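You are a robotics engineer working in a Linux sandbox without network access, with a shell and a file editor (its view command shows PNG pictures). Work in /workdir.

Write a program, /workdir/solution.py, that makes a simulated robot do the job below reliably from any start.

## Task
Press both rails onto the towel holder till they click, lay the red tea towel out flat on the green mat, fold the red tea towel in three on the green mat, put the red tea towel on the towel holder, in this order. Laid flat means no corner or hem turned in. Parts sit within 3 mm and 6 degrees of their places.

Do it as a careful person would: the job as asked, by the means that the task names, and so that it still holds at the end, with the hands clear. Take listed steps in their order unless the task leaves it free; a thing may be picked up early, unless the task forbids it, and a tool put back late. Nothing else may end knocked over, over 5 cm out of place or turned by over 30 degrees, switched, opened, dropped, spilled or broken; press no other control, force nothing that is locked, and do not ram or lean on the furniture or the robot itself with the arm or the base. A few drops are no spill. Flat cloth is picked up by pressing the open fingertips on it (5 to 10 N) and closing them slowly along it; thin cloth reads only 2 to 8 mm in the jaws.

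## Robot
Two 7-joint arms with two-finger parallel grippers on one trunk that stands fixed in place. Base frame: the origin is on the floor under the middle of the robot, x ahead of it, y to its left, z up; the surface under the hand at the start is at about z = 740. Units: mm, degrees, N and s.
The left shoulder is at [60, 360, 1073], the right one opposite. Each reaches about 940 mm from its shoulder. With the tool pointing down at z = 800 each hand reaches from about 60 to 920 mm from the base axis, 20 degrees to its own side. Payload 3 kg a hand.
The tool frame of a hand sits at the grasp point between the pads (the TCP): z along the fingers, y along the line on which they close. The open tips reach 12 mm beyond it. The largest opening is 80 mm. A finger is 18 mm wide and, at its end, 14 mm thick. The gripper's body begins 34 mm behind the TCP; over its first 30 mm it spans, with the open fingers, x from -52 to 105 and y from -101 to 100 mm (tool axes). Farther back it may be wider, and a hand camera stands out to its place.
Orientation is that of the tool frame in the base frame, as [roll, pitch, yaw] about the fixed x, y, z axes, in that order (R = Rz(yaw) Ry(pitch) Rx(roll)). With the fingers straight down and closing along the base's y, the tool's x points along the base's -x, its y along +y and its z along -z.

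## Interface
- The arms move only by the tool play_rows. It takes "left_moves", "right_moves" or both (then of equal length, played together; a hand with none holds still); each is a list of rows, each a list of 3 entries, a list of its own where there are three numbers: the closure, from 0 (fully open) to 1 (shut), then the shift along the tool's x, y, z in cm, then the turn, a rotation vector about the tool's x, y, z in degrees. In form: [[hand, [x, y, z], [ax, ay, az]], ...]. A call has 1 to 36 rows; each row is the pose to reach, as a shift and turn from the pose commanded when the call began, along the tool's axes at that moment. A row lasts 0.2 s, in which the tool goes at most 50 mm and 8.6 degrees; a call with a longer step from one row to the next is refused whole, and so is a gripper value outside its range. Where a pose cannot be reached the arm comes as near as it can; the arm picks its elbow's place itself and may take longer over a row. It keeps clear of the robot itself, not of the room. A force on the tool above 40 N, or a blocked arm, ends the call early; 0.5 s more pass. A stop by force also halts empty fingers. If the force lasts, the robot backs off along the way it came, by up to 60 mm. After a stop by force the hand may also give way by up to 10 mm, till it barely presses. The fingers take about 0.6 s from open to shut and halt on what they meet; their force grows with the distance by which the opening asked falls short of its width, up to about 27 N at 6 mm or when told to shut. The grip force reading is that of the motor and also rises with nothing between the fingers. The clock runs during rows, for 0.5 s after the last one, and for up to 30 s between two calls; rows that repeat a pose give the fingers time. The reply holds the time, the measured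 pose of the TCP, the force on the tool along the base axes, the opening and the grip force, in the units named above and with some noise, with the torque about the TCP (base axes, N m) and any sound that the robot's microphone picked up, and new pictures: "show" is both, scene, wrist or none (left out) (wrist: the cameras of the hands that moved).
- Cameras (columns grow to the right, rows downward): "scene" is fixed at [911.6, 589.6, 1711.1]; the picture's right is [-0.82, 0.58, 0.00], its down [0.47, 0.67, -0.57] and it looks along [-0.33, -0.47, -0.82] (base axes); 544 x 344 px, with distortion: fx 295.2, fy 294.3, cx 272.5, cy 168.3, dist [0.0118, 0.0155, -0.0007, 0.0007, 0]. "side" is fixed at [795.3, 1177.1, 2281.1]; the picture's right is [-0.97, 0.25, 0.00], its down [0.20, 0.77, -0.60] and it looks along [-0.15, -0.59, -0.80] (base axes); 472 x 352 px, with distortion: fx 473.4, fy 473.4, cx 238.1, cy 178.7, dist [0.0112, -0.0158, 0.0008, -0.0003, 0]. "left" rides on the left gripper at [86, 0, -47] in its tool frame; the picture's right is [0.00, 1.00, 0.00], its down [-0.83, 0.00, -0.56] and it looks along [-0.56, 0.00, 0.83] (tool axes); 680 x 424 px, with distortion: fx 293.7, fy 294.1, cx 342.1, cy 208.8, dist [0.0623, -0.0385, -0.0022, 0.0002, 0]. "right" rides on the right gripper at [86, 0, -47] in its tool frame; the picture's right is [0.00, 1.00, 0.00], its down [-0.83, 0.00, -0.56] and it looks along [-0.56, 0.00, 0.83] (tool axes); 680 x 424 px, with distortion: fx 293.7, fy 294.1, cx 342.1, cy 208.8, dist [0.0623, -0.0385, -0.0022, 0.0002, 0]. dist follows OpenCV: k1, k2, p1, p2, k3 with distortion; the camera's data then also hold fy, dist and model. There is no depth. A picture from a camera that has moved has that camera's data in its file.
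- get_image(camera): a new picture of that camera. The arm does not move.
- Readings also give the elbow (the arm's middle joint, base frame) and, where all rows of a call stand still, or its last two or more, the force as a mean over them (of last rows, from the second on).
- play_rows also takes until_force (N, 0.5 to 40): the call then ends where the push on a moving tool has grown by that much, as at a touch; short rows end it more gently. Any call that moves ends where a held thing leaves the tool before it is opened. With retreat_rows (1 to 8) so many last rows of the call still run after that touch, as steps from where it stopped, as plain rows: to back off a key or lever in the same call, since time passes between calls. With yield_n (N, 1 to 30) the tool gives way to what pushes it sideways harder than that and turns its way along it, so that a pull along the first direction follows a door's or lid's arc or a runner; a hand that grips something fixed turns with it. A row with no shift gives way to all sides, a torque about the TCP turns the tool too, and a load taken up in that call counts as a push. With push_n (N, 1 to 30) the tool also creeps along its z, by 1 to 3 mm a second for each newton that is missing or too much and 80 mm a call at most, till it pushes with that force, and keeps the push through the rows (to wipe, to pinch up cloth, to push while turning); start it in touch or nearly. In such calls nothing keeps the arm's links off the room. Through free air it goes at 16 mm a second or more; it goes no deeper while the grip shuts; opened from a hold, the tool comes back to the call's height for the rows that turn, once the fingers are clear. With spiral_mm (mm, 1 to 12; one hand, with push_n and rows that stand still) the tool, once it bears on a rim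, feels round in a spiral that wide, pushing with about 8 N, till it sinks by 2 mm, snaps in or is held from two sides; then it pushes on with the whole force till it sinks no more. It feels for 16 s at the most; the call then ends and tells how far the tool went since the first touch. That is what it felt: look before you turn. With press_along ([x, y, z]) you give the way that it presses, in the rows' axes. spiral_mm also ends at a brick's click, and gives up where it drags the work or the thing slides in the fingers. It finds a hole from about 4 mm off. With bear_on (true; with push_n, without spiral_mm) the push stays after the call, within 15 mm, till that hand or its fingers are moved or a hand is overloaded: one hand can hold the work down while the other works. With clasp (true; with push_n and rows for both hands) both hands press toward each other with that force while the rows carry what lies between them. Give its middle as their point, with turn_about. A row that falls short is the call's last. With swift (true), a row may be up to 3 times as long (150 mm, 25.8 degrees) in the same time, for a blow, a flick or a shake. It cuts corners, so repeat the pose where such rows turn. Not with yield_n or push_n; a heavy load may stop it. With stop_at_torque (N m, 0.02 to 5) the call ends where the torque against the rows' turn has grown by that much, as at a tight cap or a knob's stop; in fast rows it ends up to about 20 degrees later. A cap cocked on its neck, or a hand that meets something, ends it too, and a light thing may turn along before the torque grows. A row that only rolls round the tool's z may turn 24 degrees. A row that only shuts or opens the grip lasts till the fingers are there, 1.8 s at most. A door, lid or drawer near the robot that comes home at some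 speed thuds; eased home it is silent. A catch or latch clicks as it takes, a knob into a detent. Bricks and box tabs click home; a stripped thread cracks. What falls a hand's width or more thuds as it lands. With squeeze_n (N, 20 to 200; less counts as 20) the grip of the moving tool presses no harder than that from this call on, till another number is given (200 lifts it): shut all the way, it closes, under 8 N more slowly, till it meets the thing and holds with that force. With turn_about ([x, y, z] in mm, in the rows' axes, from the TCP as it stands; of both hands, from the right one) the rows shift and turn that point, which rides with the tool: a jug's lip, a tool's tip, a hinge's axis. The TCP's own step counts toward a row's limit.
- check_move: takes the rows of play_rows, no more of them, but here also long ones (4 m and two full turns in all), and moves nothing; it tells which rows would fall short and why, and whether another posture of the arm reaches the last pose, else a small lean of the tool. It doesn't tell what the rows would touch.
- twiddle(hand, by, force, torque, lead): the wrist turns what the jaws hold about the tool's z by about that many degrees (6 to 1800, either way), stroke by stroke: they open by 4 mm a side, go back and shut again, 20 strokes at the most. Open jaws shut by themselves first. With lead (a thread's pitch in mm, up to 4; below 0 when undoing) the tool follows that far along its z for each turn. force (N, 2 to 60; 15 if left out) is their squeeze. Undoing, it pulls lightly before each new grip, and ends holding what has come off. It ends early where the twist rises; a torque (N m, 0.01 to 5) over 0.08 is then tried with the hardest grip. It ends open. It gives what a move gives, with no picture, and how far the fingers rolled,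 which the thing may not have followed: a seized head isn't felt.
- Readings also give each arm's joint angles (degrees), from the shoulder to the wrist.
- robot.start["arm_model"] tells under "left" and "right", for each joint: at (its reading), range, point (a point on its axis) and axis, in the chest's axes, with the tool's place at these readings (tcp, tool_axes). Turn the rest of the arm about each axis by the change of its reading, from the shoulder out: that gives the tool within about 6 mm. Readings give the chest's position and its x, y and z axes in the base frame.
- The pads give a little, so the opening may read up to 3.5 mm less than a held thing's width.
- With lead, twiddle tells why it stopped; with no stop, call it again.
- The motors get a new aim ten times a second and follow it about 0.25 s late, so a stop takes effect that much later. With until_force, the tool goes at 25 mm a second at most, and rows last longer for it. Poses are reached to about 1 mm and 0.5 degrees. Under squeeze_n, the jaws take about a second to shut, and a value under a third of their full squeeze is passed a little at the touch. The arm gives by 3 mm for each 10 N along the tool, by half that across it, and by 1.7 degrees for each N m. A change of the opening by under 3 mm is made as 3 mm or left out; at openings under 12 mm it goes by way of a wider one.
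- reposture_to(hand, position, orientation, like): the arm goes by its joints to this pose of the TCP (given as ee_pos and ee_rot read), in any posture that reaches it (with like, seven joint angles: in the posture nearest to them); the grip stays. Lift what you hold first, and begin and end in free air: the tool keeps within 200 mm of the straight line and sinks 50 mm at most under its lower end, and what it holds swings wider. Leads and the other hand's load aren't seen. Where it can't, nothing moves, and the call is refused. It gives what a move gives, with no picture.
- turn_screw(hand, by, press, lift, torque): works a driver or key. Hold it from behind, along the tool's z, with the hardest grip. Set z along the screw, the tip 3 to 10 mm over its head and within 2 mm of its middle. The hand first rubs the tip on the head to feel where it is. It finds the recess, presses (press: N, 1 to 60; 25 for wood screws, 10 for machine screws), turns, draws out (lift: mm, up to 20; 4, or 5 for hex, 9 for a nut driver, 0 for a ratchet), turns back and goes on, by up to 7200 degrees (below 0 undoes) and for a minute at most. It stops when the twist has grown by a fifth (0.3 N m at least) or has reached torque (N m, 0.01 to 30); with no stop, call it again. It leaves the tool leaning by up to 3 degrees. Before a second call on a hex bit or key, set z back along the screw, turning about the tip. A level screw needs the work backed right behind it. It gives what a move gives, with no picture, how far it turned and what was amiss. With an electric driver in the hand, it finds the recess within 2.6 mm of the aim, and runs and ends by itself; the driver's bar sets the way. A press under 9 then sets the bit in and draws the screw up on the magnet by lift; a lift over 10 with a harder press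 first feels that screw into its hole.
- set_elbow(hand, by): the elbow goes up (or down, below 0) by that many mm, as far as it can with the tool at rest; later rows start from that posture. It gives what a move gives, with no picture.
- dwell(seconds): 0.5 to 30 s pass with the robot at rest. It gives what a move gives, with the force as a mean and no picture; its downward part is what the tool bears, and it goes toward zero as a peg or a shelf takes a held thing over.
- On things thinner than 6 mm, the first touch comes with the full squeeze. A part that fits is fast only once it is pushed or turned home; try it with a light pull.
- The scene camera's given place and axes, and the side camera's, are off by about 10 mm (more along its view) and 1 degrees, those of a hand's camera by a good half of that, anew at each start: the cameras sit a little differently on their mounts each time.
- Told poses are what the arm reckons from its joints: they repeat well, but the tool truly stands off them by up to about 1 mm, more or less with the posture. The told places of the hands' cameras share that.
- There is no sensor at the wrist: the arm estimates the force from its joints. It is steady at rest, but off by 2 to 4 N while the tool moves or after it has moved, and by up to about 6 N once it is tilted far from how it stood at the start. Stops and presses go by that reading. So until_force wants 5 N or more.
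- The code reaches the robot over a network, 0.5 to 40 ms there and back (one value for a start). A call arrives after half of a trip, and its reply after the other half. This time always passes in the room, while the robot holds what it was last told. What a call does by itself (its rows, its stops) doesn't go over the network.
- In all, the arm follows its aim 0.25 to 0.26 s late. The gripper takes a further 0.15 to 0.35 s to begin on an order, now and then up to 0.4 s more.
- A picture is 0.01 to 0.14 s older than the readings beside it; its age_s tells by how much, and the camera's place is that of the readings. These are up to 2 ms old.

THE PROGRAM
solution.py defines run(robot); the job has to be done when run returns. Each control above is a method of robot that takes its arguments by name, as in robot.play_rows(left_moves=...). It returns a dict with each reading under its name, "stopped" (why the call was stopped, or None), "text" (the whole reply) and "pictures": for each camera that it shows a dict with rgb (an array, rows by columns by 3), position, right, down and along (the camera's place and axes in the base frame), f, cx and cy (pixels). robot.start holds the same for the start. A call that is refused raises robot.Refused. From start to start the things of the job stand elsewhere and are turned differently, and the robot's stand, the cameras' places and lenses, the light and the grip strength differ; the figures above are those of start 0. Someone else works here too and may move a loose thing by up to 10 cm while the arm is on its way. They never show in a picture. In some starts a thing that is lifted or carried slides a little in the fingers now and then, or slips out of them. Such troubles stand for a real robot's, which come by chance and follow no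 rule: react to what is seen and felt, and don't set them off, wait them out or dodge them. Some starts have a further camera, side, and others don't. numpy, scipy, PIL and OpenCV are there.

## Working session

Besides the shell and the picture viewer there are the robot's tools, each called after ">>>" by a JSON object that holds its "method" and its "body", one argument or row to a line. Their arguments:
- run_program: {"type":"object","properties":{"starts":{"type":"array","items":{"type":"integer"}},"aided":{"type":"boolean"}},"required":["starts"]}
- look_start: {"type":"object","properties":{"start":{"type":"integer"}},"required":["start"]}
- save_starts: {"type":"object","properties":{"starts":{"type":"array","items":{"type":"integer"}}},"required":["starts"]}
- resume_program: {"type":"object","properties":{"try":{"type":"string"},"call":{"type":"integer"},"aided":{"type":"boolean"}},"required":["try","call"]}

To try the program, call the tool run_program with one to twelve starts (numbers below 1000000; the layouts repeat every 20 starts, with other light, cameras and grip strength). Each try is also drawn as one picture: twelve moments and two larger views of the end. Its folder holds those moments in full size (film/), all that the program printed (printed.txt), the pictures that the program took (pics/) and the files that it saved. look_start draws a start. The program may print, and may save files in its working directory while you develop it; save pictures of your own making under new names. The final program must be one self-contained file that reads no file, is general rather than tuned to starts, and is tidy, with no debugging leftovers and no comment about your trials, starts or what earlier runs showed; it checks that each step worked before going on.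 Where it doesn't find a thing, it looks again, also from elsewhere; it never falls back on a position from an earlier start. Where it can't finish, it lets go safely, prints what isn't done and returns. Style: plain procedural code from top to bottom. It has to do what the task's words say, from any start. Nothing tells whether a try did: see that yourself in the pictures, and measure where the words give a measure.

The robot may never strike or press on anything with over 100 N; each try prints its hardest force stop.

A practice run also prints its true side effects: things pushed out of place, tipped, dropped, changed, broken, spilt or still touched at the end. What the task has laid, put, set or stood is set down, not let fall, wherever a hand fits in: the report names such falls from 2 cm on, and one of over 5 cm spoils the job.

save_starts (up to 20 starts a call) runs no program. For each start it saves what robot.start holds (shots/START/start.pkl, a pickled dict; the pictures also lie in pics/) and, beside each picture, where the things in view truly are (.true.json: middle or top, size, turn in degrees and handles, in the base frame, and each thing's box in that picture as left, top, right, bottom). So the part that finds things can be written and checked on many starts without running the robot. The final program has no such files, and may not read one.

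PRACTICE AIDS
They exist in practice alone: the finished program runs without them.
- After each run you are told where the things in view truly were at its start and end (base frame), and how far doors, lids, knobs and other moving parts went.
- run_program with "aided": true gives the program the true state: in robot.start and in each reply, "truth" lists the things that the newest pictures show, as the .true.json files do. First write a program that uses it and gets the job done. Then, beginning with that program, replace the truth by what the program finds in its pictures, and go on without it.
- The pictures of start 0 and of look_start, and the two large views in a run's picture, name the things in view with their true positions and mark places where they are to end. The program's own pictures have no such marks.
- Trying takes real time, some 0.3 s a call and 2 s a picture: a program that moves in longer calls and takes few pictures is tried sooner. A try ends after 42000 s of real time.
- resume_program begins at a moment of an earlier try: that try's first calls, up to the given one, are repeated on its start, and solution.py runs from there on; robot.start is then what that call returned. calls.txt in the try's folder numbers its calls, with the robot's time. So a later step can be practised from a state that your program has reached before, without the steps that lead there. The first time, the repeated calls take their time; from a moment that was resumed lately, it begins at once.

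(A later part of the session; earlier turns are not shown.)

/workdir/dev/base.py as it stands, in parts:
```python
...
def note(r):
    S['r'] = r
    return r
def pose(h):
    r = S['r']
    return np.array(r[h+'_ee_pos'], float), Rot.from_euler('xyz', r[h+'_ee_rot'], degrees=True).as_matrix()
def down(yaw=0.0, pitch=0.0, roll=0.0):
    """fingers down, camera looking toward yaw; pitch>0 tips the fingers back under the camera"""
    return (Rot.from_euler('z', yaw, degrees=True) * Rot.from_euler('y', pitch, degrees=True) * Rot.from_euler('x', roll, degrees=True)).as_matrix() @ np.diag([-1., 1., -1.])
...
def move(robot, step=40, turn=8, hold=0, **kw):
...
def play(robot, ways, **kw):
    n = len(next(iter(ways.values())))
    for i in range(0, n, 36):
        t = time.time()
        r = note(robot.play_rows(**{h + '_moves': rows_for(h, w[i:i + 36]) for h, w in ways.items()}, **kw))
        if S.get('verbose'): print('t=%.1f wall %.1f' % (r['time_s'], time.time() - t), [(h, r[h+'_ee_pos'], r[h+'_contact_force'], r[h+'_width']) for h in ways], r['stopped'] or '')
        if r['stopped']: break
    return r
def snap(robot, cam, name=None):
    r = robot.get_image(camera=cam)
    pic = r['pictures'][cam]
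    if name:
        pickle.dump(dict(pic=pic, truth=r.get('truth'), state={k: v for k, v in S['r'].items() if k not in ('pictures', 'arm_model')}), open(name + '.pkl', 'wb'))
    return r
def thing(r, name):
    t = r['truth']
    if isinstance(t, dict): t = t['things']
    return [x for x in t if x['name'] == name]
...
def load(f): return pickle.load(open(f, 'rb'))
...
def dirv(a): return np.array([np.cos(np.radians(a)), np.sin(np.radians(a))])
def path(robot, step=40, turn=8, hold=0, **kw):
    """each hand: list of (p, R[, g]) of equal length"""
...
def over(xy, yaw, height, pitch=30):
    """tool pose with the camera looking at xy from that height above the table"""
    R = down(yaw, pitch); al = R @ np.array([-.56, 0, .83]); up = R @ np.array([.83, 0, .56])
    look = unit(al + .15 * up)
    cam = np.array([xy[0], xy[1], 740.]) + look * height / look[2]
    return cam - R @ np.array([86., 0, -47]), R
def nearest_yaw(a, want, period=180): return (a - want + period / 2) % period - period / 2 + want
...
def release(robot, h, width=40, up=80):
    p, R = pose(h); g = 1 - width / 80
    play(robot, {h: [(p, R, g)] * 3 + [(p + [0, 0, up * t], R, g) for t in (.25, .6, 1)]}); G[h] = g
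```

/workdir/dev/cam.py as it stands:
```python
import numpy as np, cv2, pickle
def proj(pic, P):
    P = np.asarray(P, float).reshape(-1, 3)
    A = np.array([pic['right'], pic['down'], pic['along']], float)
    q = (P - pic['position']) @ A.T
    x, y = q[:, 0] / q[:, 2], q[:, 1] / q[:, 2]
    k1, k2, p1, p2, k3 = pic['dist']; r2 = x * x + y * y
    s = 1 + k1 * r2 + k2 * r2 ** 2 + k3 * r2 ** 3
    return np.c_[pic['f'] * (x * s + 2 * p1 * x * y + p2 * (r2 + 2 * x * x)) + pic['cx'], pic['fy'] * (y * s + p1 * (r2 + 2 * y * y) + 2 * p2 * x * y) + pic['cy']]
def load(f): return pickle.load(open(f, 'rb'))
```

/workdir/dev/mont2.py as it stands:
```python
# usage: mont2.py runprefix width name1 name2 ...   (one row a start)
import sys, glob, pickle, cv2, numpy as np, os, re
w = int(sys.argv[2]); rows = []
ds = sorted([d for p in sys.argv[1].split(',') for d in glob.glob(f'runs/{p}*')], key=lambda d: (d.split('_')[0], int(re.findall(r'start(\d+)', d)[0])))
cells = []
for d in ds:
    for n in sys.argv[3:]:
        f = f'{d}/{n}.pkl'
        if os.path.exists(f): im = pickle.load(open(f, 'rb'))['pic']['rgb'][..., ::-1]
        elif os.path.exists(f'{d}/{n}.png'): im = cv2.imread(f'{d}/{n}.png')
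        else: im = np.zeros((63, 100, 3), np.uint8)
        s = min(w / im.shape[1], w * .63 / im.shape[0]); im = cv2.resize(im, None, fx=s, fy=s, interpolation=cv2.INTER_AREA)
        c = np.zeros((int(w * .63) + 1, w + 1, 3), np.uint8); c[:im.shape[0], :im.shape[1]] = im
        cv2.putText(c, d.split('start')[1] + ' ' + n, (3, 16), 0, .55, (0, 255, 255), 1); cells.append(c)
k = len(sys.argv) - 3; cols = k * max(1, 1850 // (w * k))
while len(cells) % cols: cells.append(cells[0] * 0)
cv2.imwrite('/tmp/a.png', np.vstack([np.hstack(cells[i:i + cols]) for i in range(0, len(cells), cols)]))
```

>>> {"method": "resume_program", "body": {
  "try": "005_start7",
  "call": 26,
  "aided": true
}}

```text
start 7: the program ran to its end; ended at 101 s after 11 calls; force stops 0; side effects: none; picture: runs/006_start7/film.png
truly, at the start (base frame, mm): towel holder middle [583.0, -304.0, 754.0], turned 60.0 degrees; side rail middle [601.0, -273.0, 778.0], turned 60.0 degrees; side rail middle [565.0, -335.0, 778.0], turned 60.0 degrees; red tea towel middle [558.0, 433.0, 764.0], its own corners [[584.0, 412.0, 741.0], [638.0, 341.0, 762.0], [479.0, 461.0, 772.0], [617.0, 555.0, 743.0]], 20% lying open; green mat top [570.0, 45.0, 740.0], turned -90.0 degrees; towel holder top [583.0, -304.0, 754.0], turned 60.0 degrees
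truly, at the end (base frame, mm): towel holder middle [583.0, -304.0, 754.0], turned 60.0 degrees; side rail middle [601.0, -273.0, 778.0], turned 60.0 degrees; side rail middle [565.0, -335.0, 778.0], turned 60.0 degrees; red tea towel middle [551.0, 160.0, 744.0], its own corners [[482.0, -53.0, 748.0], [644.0, -63.0, 743.0], [688.0, 378.0, 741.0], [485.0, 356.0, 771.0]], 78% lying open; green mat top [570.0, 45.0, 740.0], turned -90.0 degrees; towel holder top [583.0, -304.0, 754.0], turned 60.0 degrees
e0 towel [[452.0, -32.0, 756.0], [613.0, 91.0, 743.0], [388.0, 429.0, 741.0], [625.0, 297.0, 741.0]] 0.58 764.0
pinched left 2.4 18.3 [588.3, 285.1, 754.0] yaw 17
50 40 11.5 time_s: 86.3
left_ee_pos: [588.3, 285.1, 754.0]
left_ee_rot: [179.7, 0.2, -163.6]
left_contact_force: [-0.8, 1.0, 7.5]
left_mean force: [-0.67, 0.74, 7.92]
left_wrist_torque: [-0.12, -0.02, 0.01]
left_width: 2.4
left_grip_force: 18.3
left_joint angles: [5.0, 32.5, 2.5, 128.0, -5.1, 19.5, 28.3]
left_
[-0.8, -0.6, -0.5] [0.5, 2.3, -1.6] 2.2 2.2
g towel [[733.0, -51.0, 1029.0], [723.0, -54.0, 823.0], [777.0, 355.0, 804.0], [747.0, 333.0, 1062.0]] 0.15 1062.0
h towel [[482.0, -53.0, 748.0], [644.0, -63.0, 743.0], [688.0, 378.0, 741.0], [485.0, 356.0, 771.0]] 0.78 774.0
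```

```bash
cd /workdir; python3 dev/mont2.py 006 680 e0 p0 ; cp /tmp/a.png /tmp/b.png;  python3 dev/mont2.py 006 680 g h; python3 -c "
import cv2,numpy as np
a=cv2.imread('/tmp/b.png');b=cv2.imread('/tmp/a.png');cv2.imwrite('/tmp/a.png',np.vstack([a,b]))"; cat runs/006_start7/calls.txt | tail -12
```

```text
26 74.8 s play_rows
27 74.8 s get_image
28 77.0 s play_rows
29 86.3 s play_rows
30 86.4 s get_image
31 89.9 s play_rows
32 89.9 s get_image
33 93.1 s play_rows
34 95.4 s play_rows
35 98.5 s play_rows
36 101.4 s play_rows
37 101.4 s get_image
```

View /tmp/a.png

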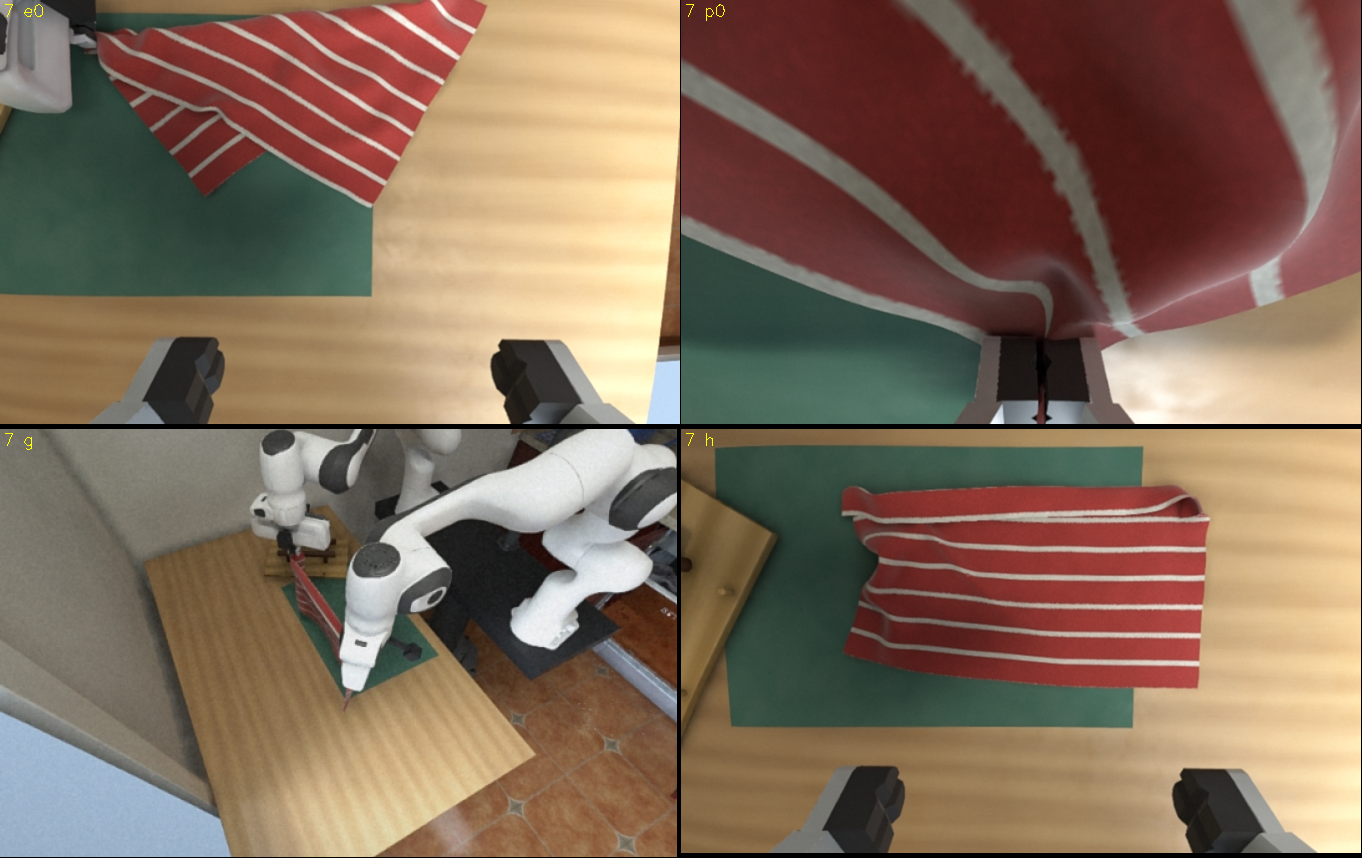

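```bash
cd /workdir; python3 - <<'EOF'
import json,numpy as np
for s in range(20):
    t=json.load(open(f'shots/{s}/pics/000_scene.true.json'))['things']
    H=[x for x in t if x['name']=='towel holder'][0]; M=[x for x in t if x['name']=='green mat'][0]
    a=np.radians(H['yaw']); R=np.array([[np.cos(a),-np.sin(a)],[np.sin(a),np.cos(a)]])
    g=np.stack(np.meshgrid(np.linspace(-110,110,111),np.linspace(-155,155,156)),-1).reshape(-1,2)@R.T+H['centre'][:2]
    g-=M['top'][:2]
    i=np.abs(g[:,0])<150
    print(s,'yaw',H['yaw'],'rel',np.array(H['centre'][:2])-M['top'][:2],'holder max y rel mat %.0f'%g[i,1].max(),' need shift beyond +30: %.0f'%(g[i,1].max()+195), 'xmin rel %.0f ymin rel %.0f'%(g[:,0].min(), g[:,1].min()), 'abs ymin %.0f'%(g[:,1].min()+M['top'][1]), M['top'])
EOF
```

```text
0 yaw 130.0 rel [   6. -330.] holder max y rel mat -146  need shift beyond +30: 49 xmin rel -183 ymin rel -514 abs ymin -519 [470.0, -5.0, 740.0]
1 yaw -129.0 rel [  24. -248.] holder max y rel mat -65  need shift beyond +30: 130 xmin rel -166 ymin rel -431 abs ymin -386 [620.0, 45.0, 740.0]
2 yaw 1.0 rel [ -26. -308.] holder max y rel mat -151  need shift beyond +30: 44 xmin rel -139 ymin rel -465 abs ymin -520 [570.0, -55.0, 740.0]
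3 yaw -96.0 rel [ -19. -290.] holder max y rel mat -166  need shift beyond +30: 29 xmin rel -185 ymin rel -416 abs ymin -371 [470.0, 45.0, 740.0]
4 yaw 73.0 rel [  33. -332.] holder max y rel mat -181  need shift beyond +30: 14 xmin rel -147 ymin rel -483 abs ymin -588 [470.0, -105.0, 740.0]
5 yaw 176.0 rel [   7. -333.] holder max y rel mat -171  need shift beyond +30: 24 xmin rel -114 ymin rel -495 abs ymin -550 [520.0, -55.0, 740.0]
6 yaw 7.0 rel [  -1. -270.] holder max y rel mat -103  need shift beyond +30: 92 xmin rel -129 ymin rel -437 abs ymin -542 [620.0, -105.0, 740.0]
7 yaw 60.0 rel [  13. -349.] holder max y rel mat -176  need shift beyond +30: 19 xmin rel -176 ymin rel -522 abs ymin -477 [570.0, 45.0, 740.0]
8 yaw 84.0 rel [ -19. -277.] holder max y rel mat -153  need shift beyond +30: 42 xmin rel -185 ymin rel -403 abs ymin -508 [620.0, -105.0, 740.0]
9 yaw 109.0 rel [  31. -276.] holder max y rel mat -122  need shift beyond +30: 73 xmin rel -151 ymin rel -430 abs ymin -535 [470.0, -105.0, 740.0]
10 yaw -147.0 rel [  17. -385.] holder max y rel mat -195  need shift beyond +30: -0 xmin rel -160 ymin rel -575 abs ymin -630 [520.0, -55.0, 740.0]
11 yaw -21.0 rel [ -14. -345.] holder max y rel mat -161  need shift beyond +30: 34 xmin rel -172 ymin rel -529 abs ymin -634 [470.0, -105.0, 740.0]
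12 yaw 146.0 rel [  92. -386.] holder max y rel mat -196  need shift beyond +30: -1 xmin rel -86 ymin rel -576 abs ymin -531 [470.0, 45.0, 740.0]
13 yaw -15.0 rel [   4. -311.] holder max y rel mat -133  need shift beyond +30: 62 xmin rel -142 ymin rel -489 abs ymin -494 [520.0, -5.0, 740.0]
14 yaw -107.0 rel [  73. -291.] holder max y rel mat -140  need shift beyond +30: 55 xmin rel -107 ymin rel -442 abs ymin -547 [620.0, -105.0, 740.0]
15 yaw 86.0 rel [ -21. -410.] holder max y rel mat -291  need shift beyond +30: -96 xmin rel -183 ymin rel -531 abs ymin -536 [470.0, -5.0, 740.0]
16 yaw 88.0 rel [ -24. -409.] holder max y rel mat -295  need shift beyond +30: -100 xmin rel -183 ymin rel -524 abs ymin -629 [470.0, -105.0, 740.0]
17 yaw -172.0 rel [  78. -363.] holder max y rel mat -196  need shift beyond +30: -1 xmin rel -53 ymin rel -532 abs ymin -637 [470.0, -105.0, 740.0]
18 yaw -29.0 rel [  29. -325.] holder max y rel mat -136  need shift beyond +30: 59 xmin rel -142 ymin rel -514 abs ymin -569 [420.0, -55.0, 740.0]
19 yaw -62.0 rel [ 117. -408.] holder max y rel mat -266  need shift beyond +30: -71 xmin rel -71 ymin rel -578 abs ymin -633 [570.0, -55.0, 740.0]
```

```bash
cd /workdir; python3 - <<'EOF'
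import sys; sys.path.insert(0,'dev')
from cam import *
a=np.radians(130); R=np.array([[np.cos(a),-np.sin(a),0],[np.sin(a),np.cos(a),0],[0,0,1]]); c=np.array([476,-335,0.])
ims=[]
for n in 'ce':
    d=load(f'runs/002_start0/{n}.pkl'); im=cv2.resize(d['pic']['rgb'][...,::-1],None,fx=2,fy=2,interpolation=cv2.INTER_CUBIC)
    def poly(P,col):
        P=np.array(P,float); Q=np.vstack([np.linspace(P[i],P[(i+1)%len(P)],12) for i in range(len(P))])
        u=proj(d['pic'],Q@R.T+c)*2+.5; cv2.polylines(im,[(u*8).astype(np.int32)],True,col,1,cv2.LINE_AA,3)
    def rect(x,y,w,h,z): return [(x-w,y-h,z),(x+w,y-h,z),(x+w,y+h,z),(x-w,y+h,z)]
    def circ(x,y,r,z): return [(x+r*np.cos(t),y+r*np.sin(t),z) for t in np.linspace(0,6.28,16)]
    poly(rect(0,0,110,155,754),(0,255,0))
    for sx in (-1,1):
        poly(rect(36*sx,0,9,110,802),(0,255,0))
        for sy in (-1,1):
            poly(circ(100*sx,60*sy,4,768),(255,0,0)); poly(circ(36*sx,60*sy,9,754),(255,255,0))
    ims.append(im)
cv2.imwrite('/tmp/a.png',np.vstack(ims))
EOF
```

```text
(no output)
```

View /tmp/a.png

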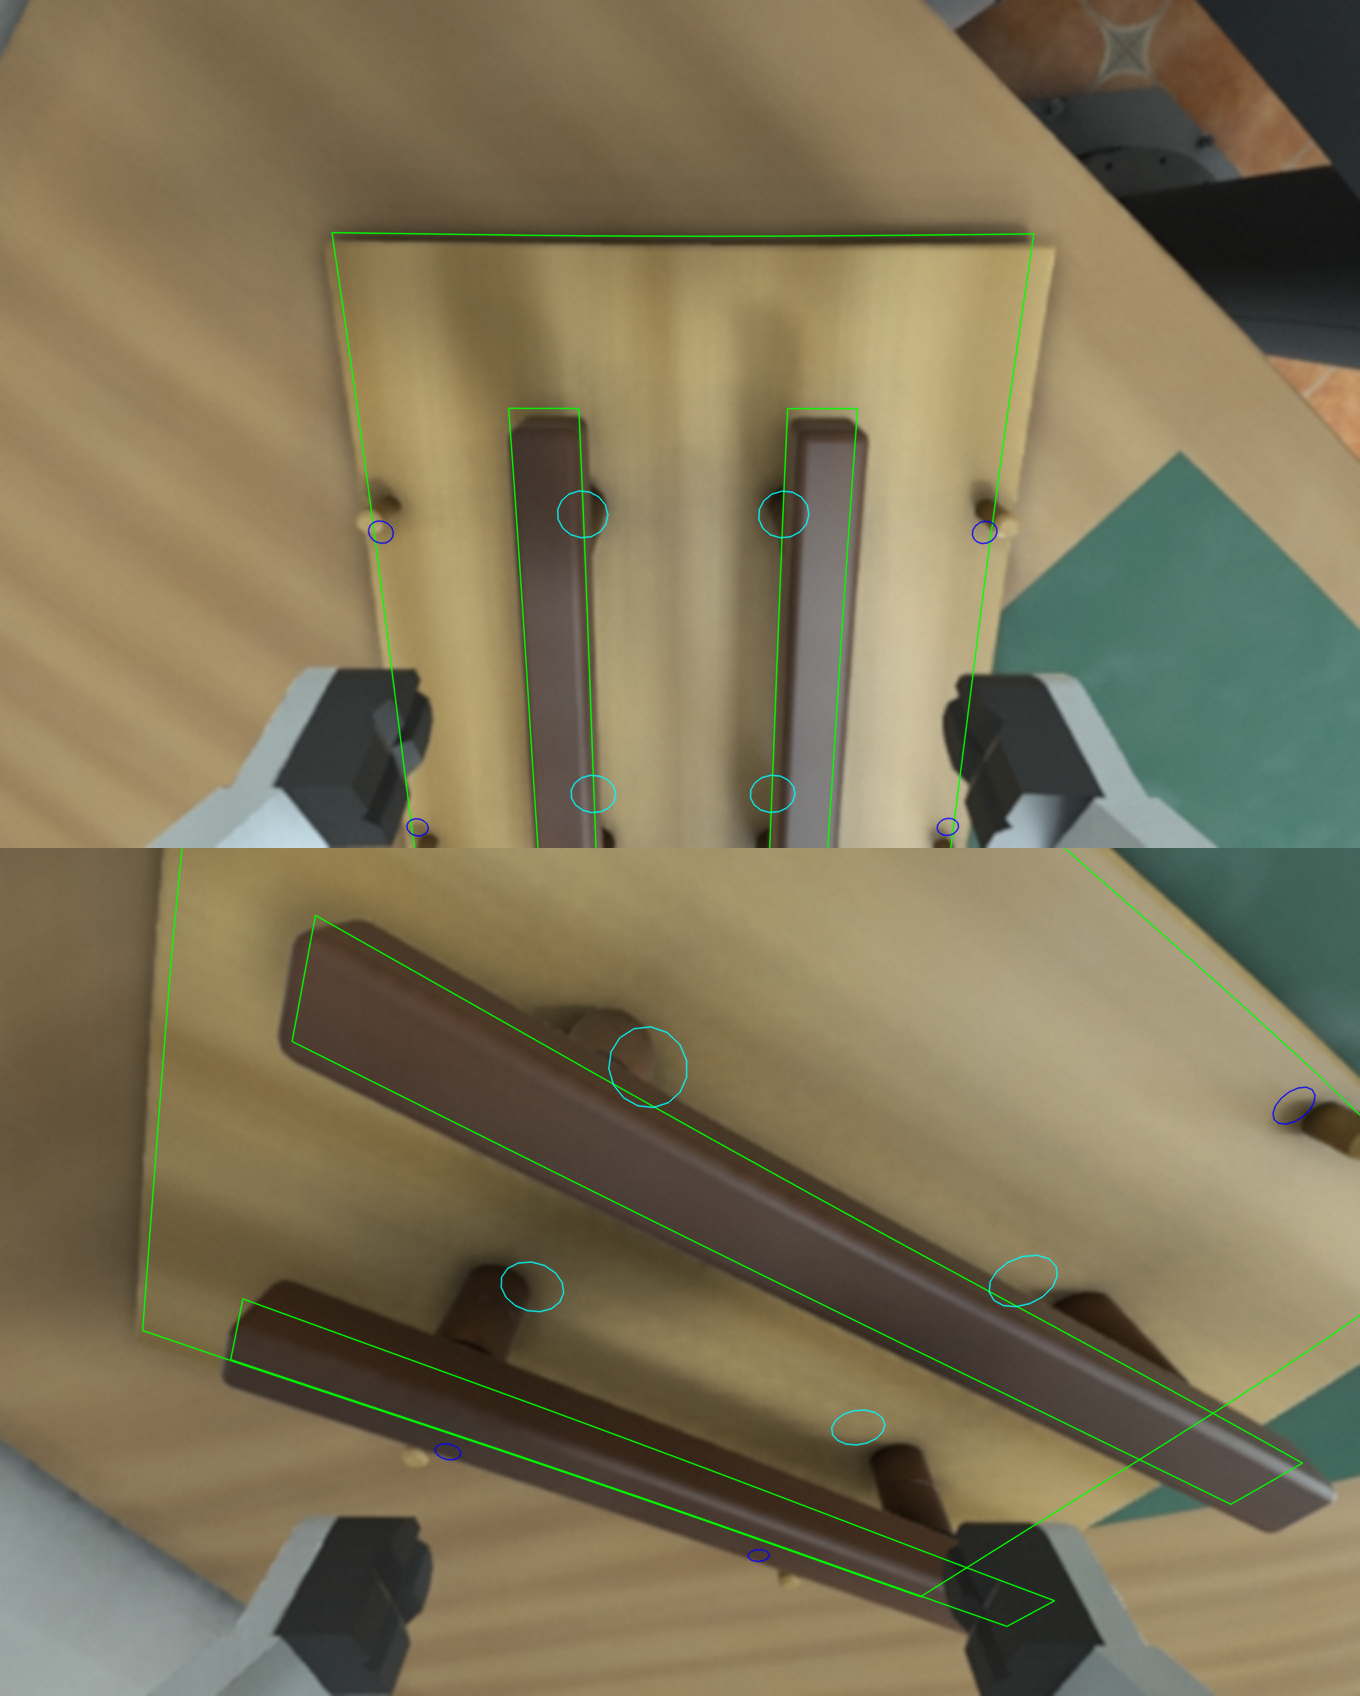

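```bash
cd /workdir; cat dev/base.py > solution.py; cat >> solution.py <<'EOF'
def short(r, h='right'):
    t = r['text']; s = [l for l in t.split('\n') if 'sound' in l or 'click' in l or 'spiral' in l or 'felt' in l]
    print('  ', r['time_s'], r[h+'_ee_pos'], r[h+'_contact_force'], r[h+'_width'], (r['stopped'] or '')[:90], s)
def run(robot):
    note(robot.start)
    move(robot, right=over([560, -300], 0, 460, 34), left=over([560, 230], 0, 460, 34), step=48, hold=1)
    r = snap(robot, 'right', 'r0'); snap(robot, 'left', 'l0')
    H = thing(r, 'towel holder')[0]; m = np.array(thing(r, 'green mat')[0]['top'])
    c = np.array(H['centre']); yaw = nearest_yaw(H['yaw'] + 90, 20)
    ya = nearest_yaw(yaw + 90, 20)
    move(robot, right=over(c, ya, 300, 25), left=over(m + [0, 150, 0], -60, 330, 20), step=48, hold=1)
    snap(robot, 'right', 'r1'); snap(robot, 'left', 'l1')
    move(robot, right=over(c, yaw, 330, 30), left=over(m + [0, 200, 0], 30, 300, 30), step=48, hold=1)
    snap(robot, 'right', 'r2'); snap(robot, 'left', 'l2')
    u = np.r_[dirv(yaw), 0]; v = np.r_[dirv(yaw + 90), 0]; R = down(yaw)
    for s in (1, -1):
        a = c + 36 * s * v; a[2] = 793; b = c + 101 * s * v; b[2] = 793
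        move(robot, right=(a + [0, 0, 90], R, .45), step=48, hold=1); snap(robot, 'right', 'r3%d' % s)
        move(robot, right=(a, R), step=30)
        short(move(robot, right=(a, R, 1), hold=2))
        short(path(robot, right=[(a + [0, 0, 20], R), (b + [0, 0, 20], R)], step=20, hold=1)); snap(robot, 'right', 'r4%d' % s)
        short(move(robot, right=(b - [0, 0, 3], R), step=4, until_force=7))
        p, _ = pose('right')
        r = play(robot, {'right': [(p, R, 1)] * 5}, push_n=28, spiral_mm=4); short(r)
        if s == 1: open('text.txt', 'w').write(r['text'])
        release(robot, 'right', 45, 60)
    r = snap(robot, 'right', 'r5')
    move(robot, right=over(c, yaw, 330, 30), step=48, hold=1); r = snap(robot, 'right', 'r6')
    print([(x['centre'], x['yaw']) for x in r['truth'] if 'centre' in x and 'yaw' in x])
    a = c + 101 * v; a[2] = 793
    path(robot, right=[(a + [0, 0, 60], R, .45), (a, R)], step=40); move(robot, right=(a, R, 1), hold=2)
    short(move(robot, right=(a + [0, -35, 0], R), step=10)); short(move(robot, right=(a + [0, -70, 0], R), step=10))
    release(robot, 'right', 45, 60)
EOF
```

```text
(no output)
```

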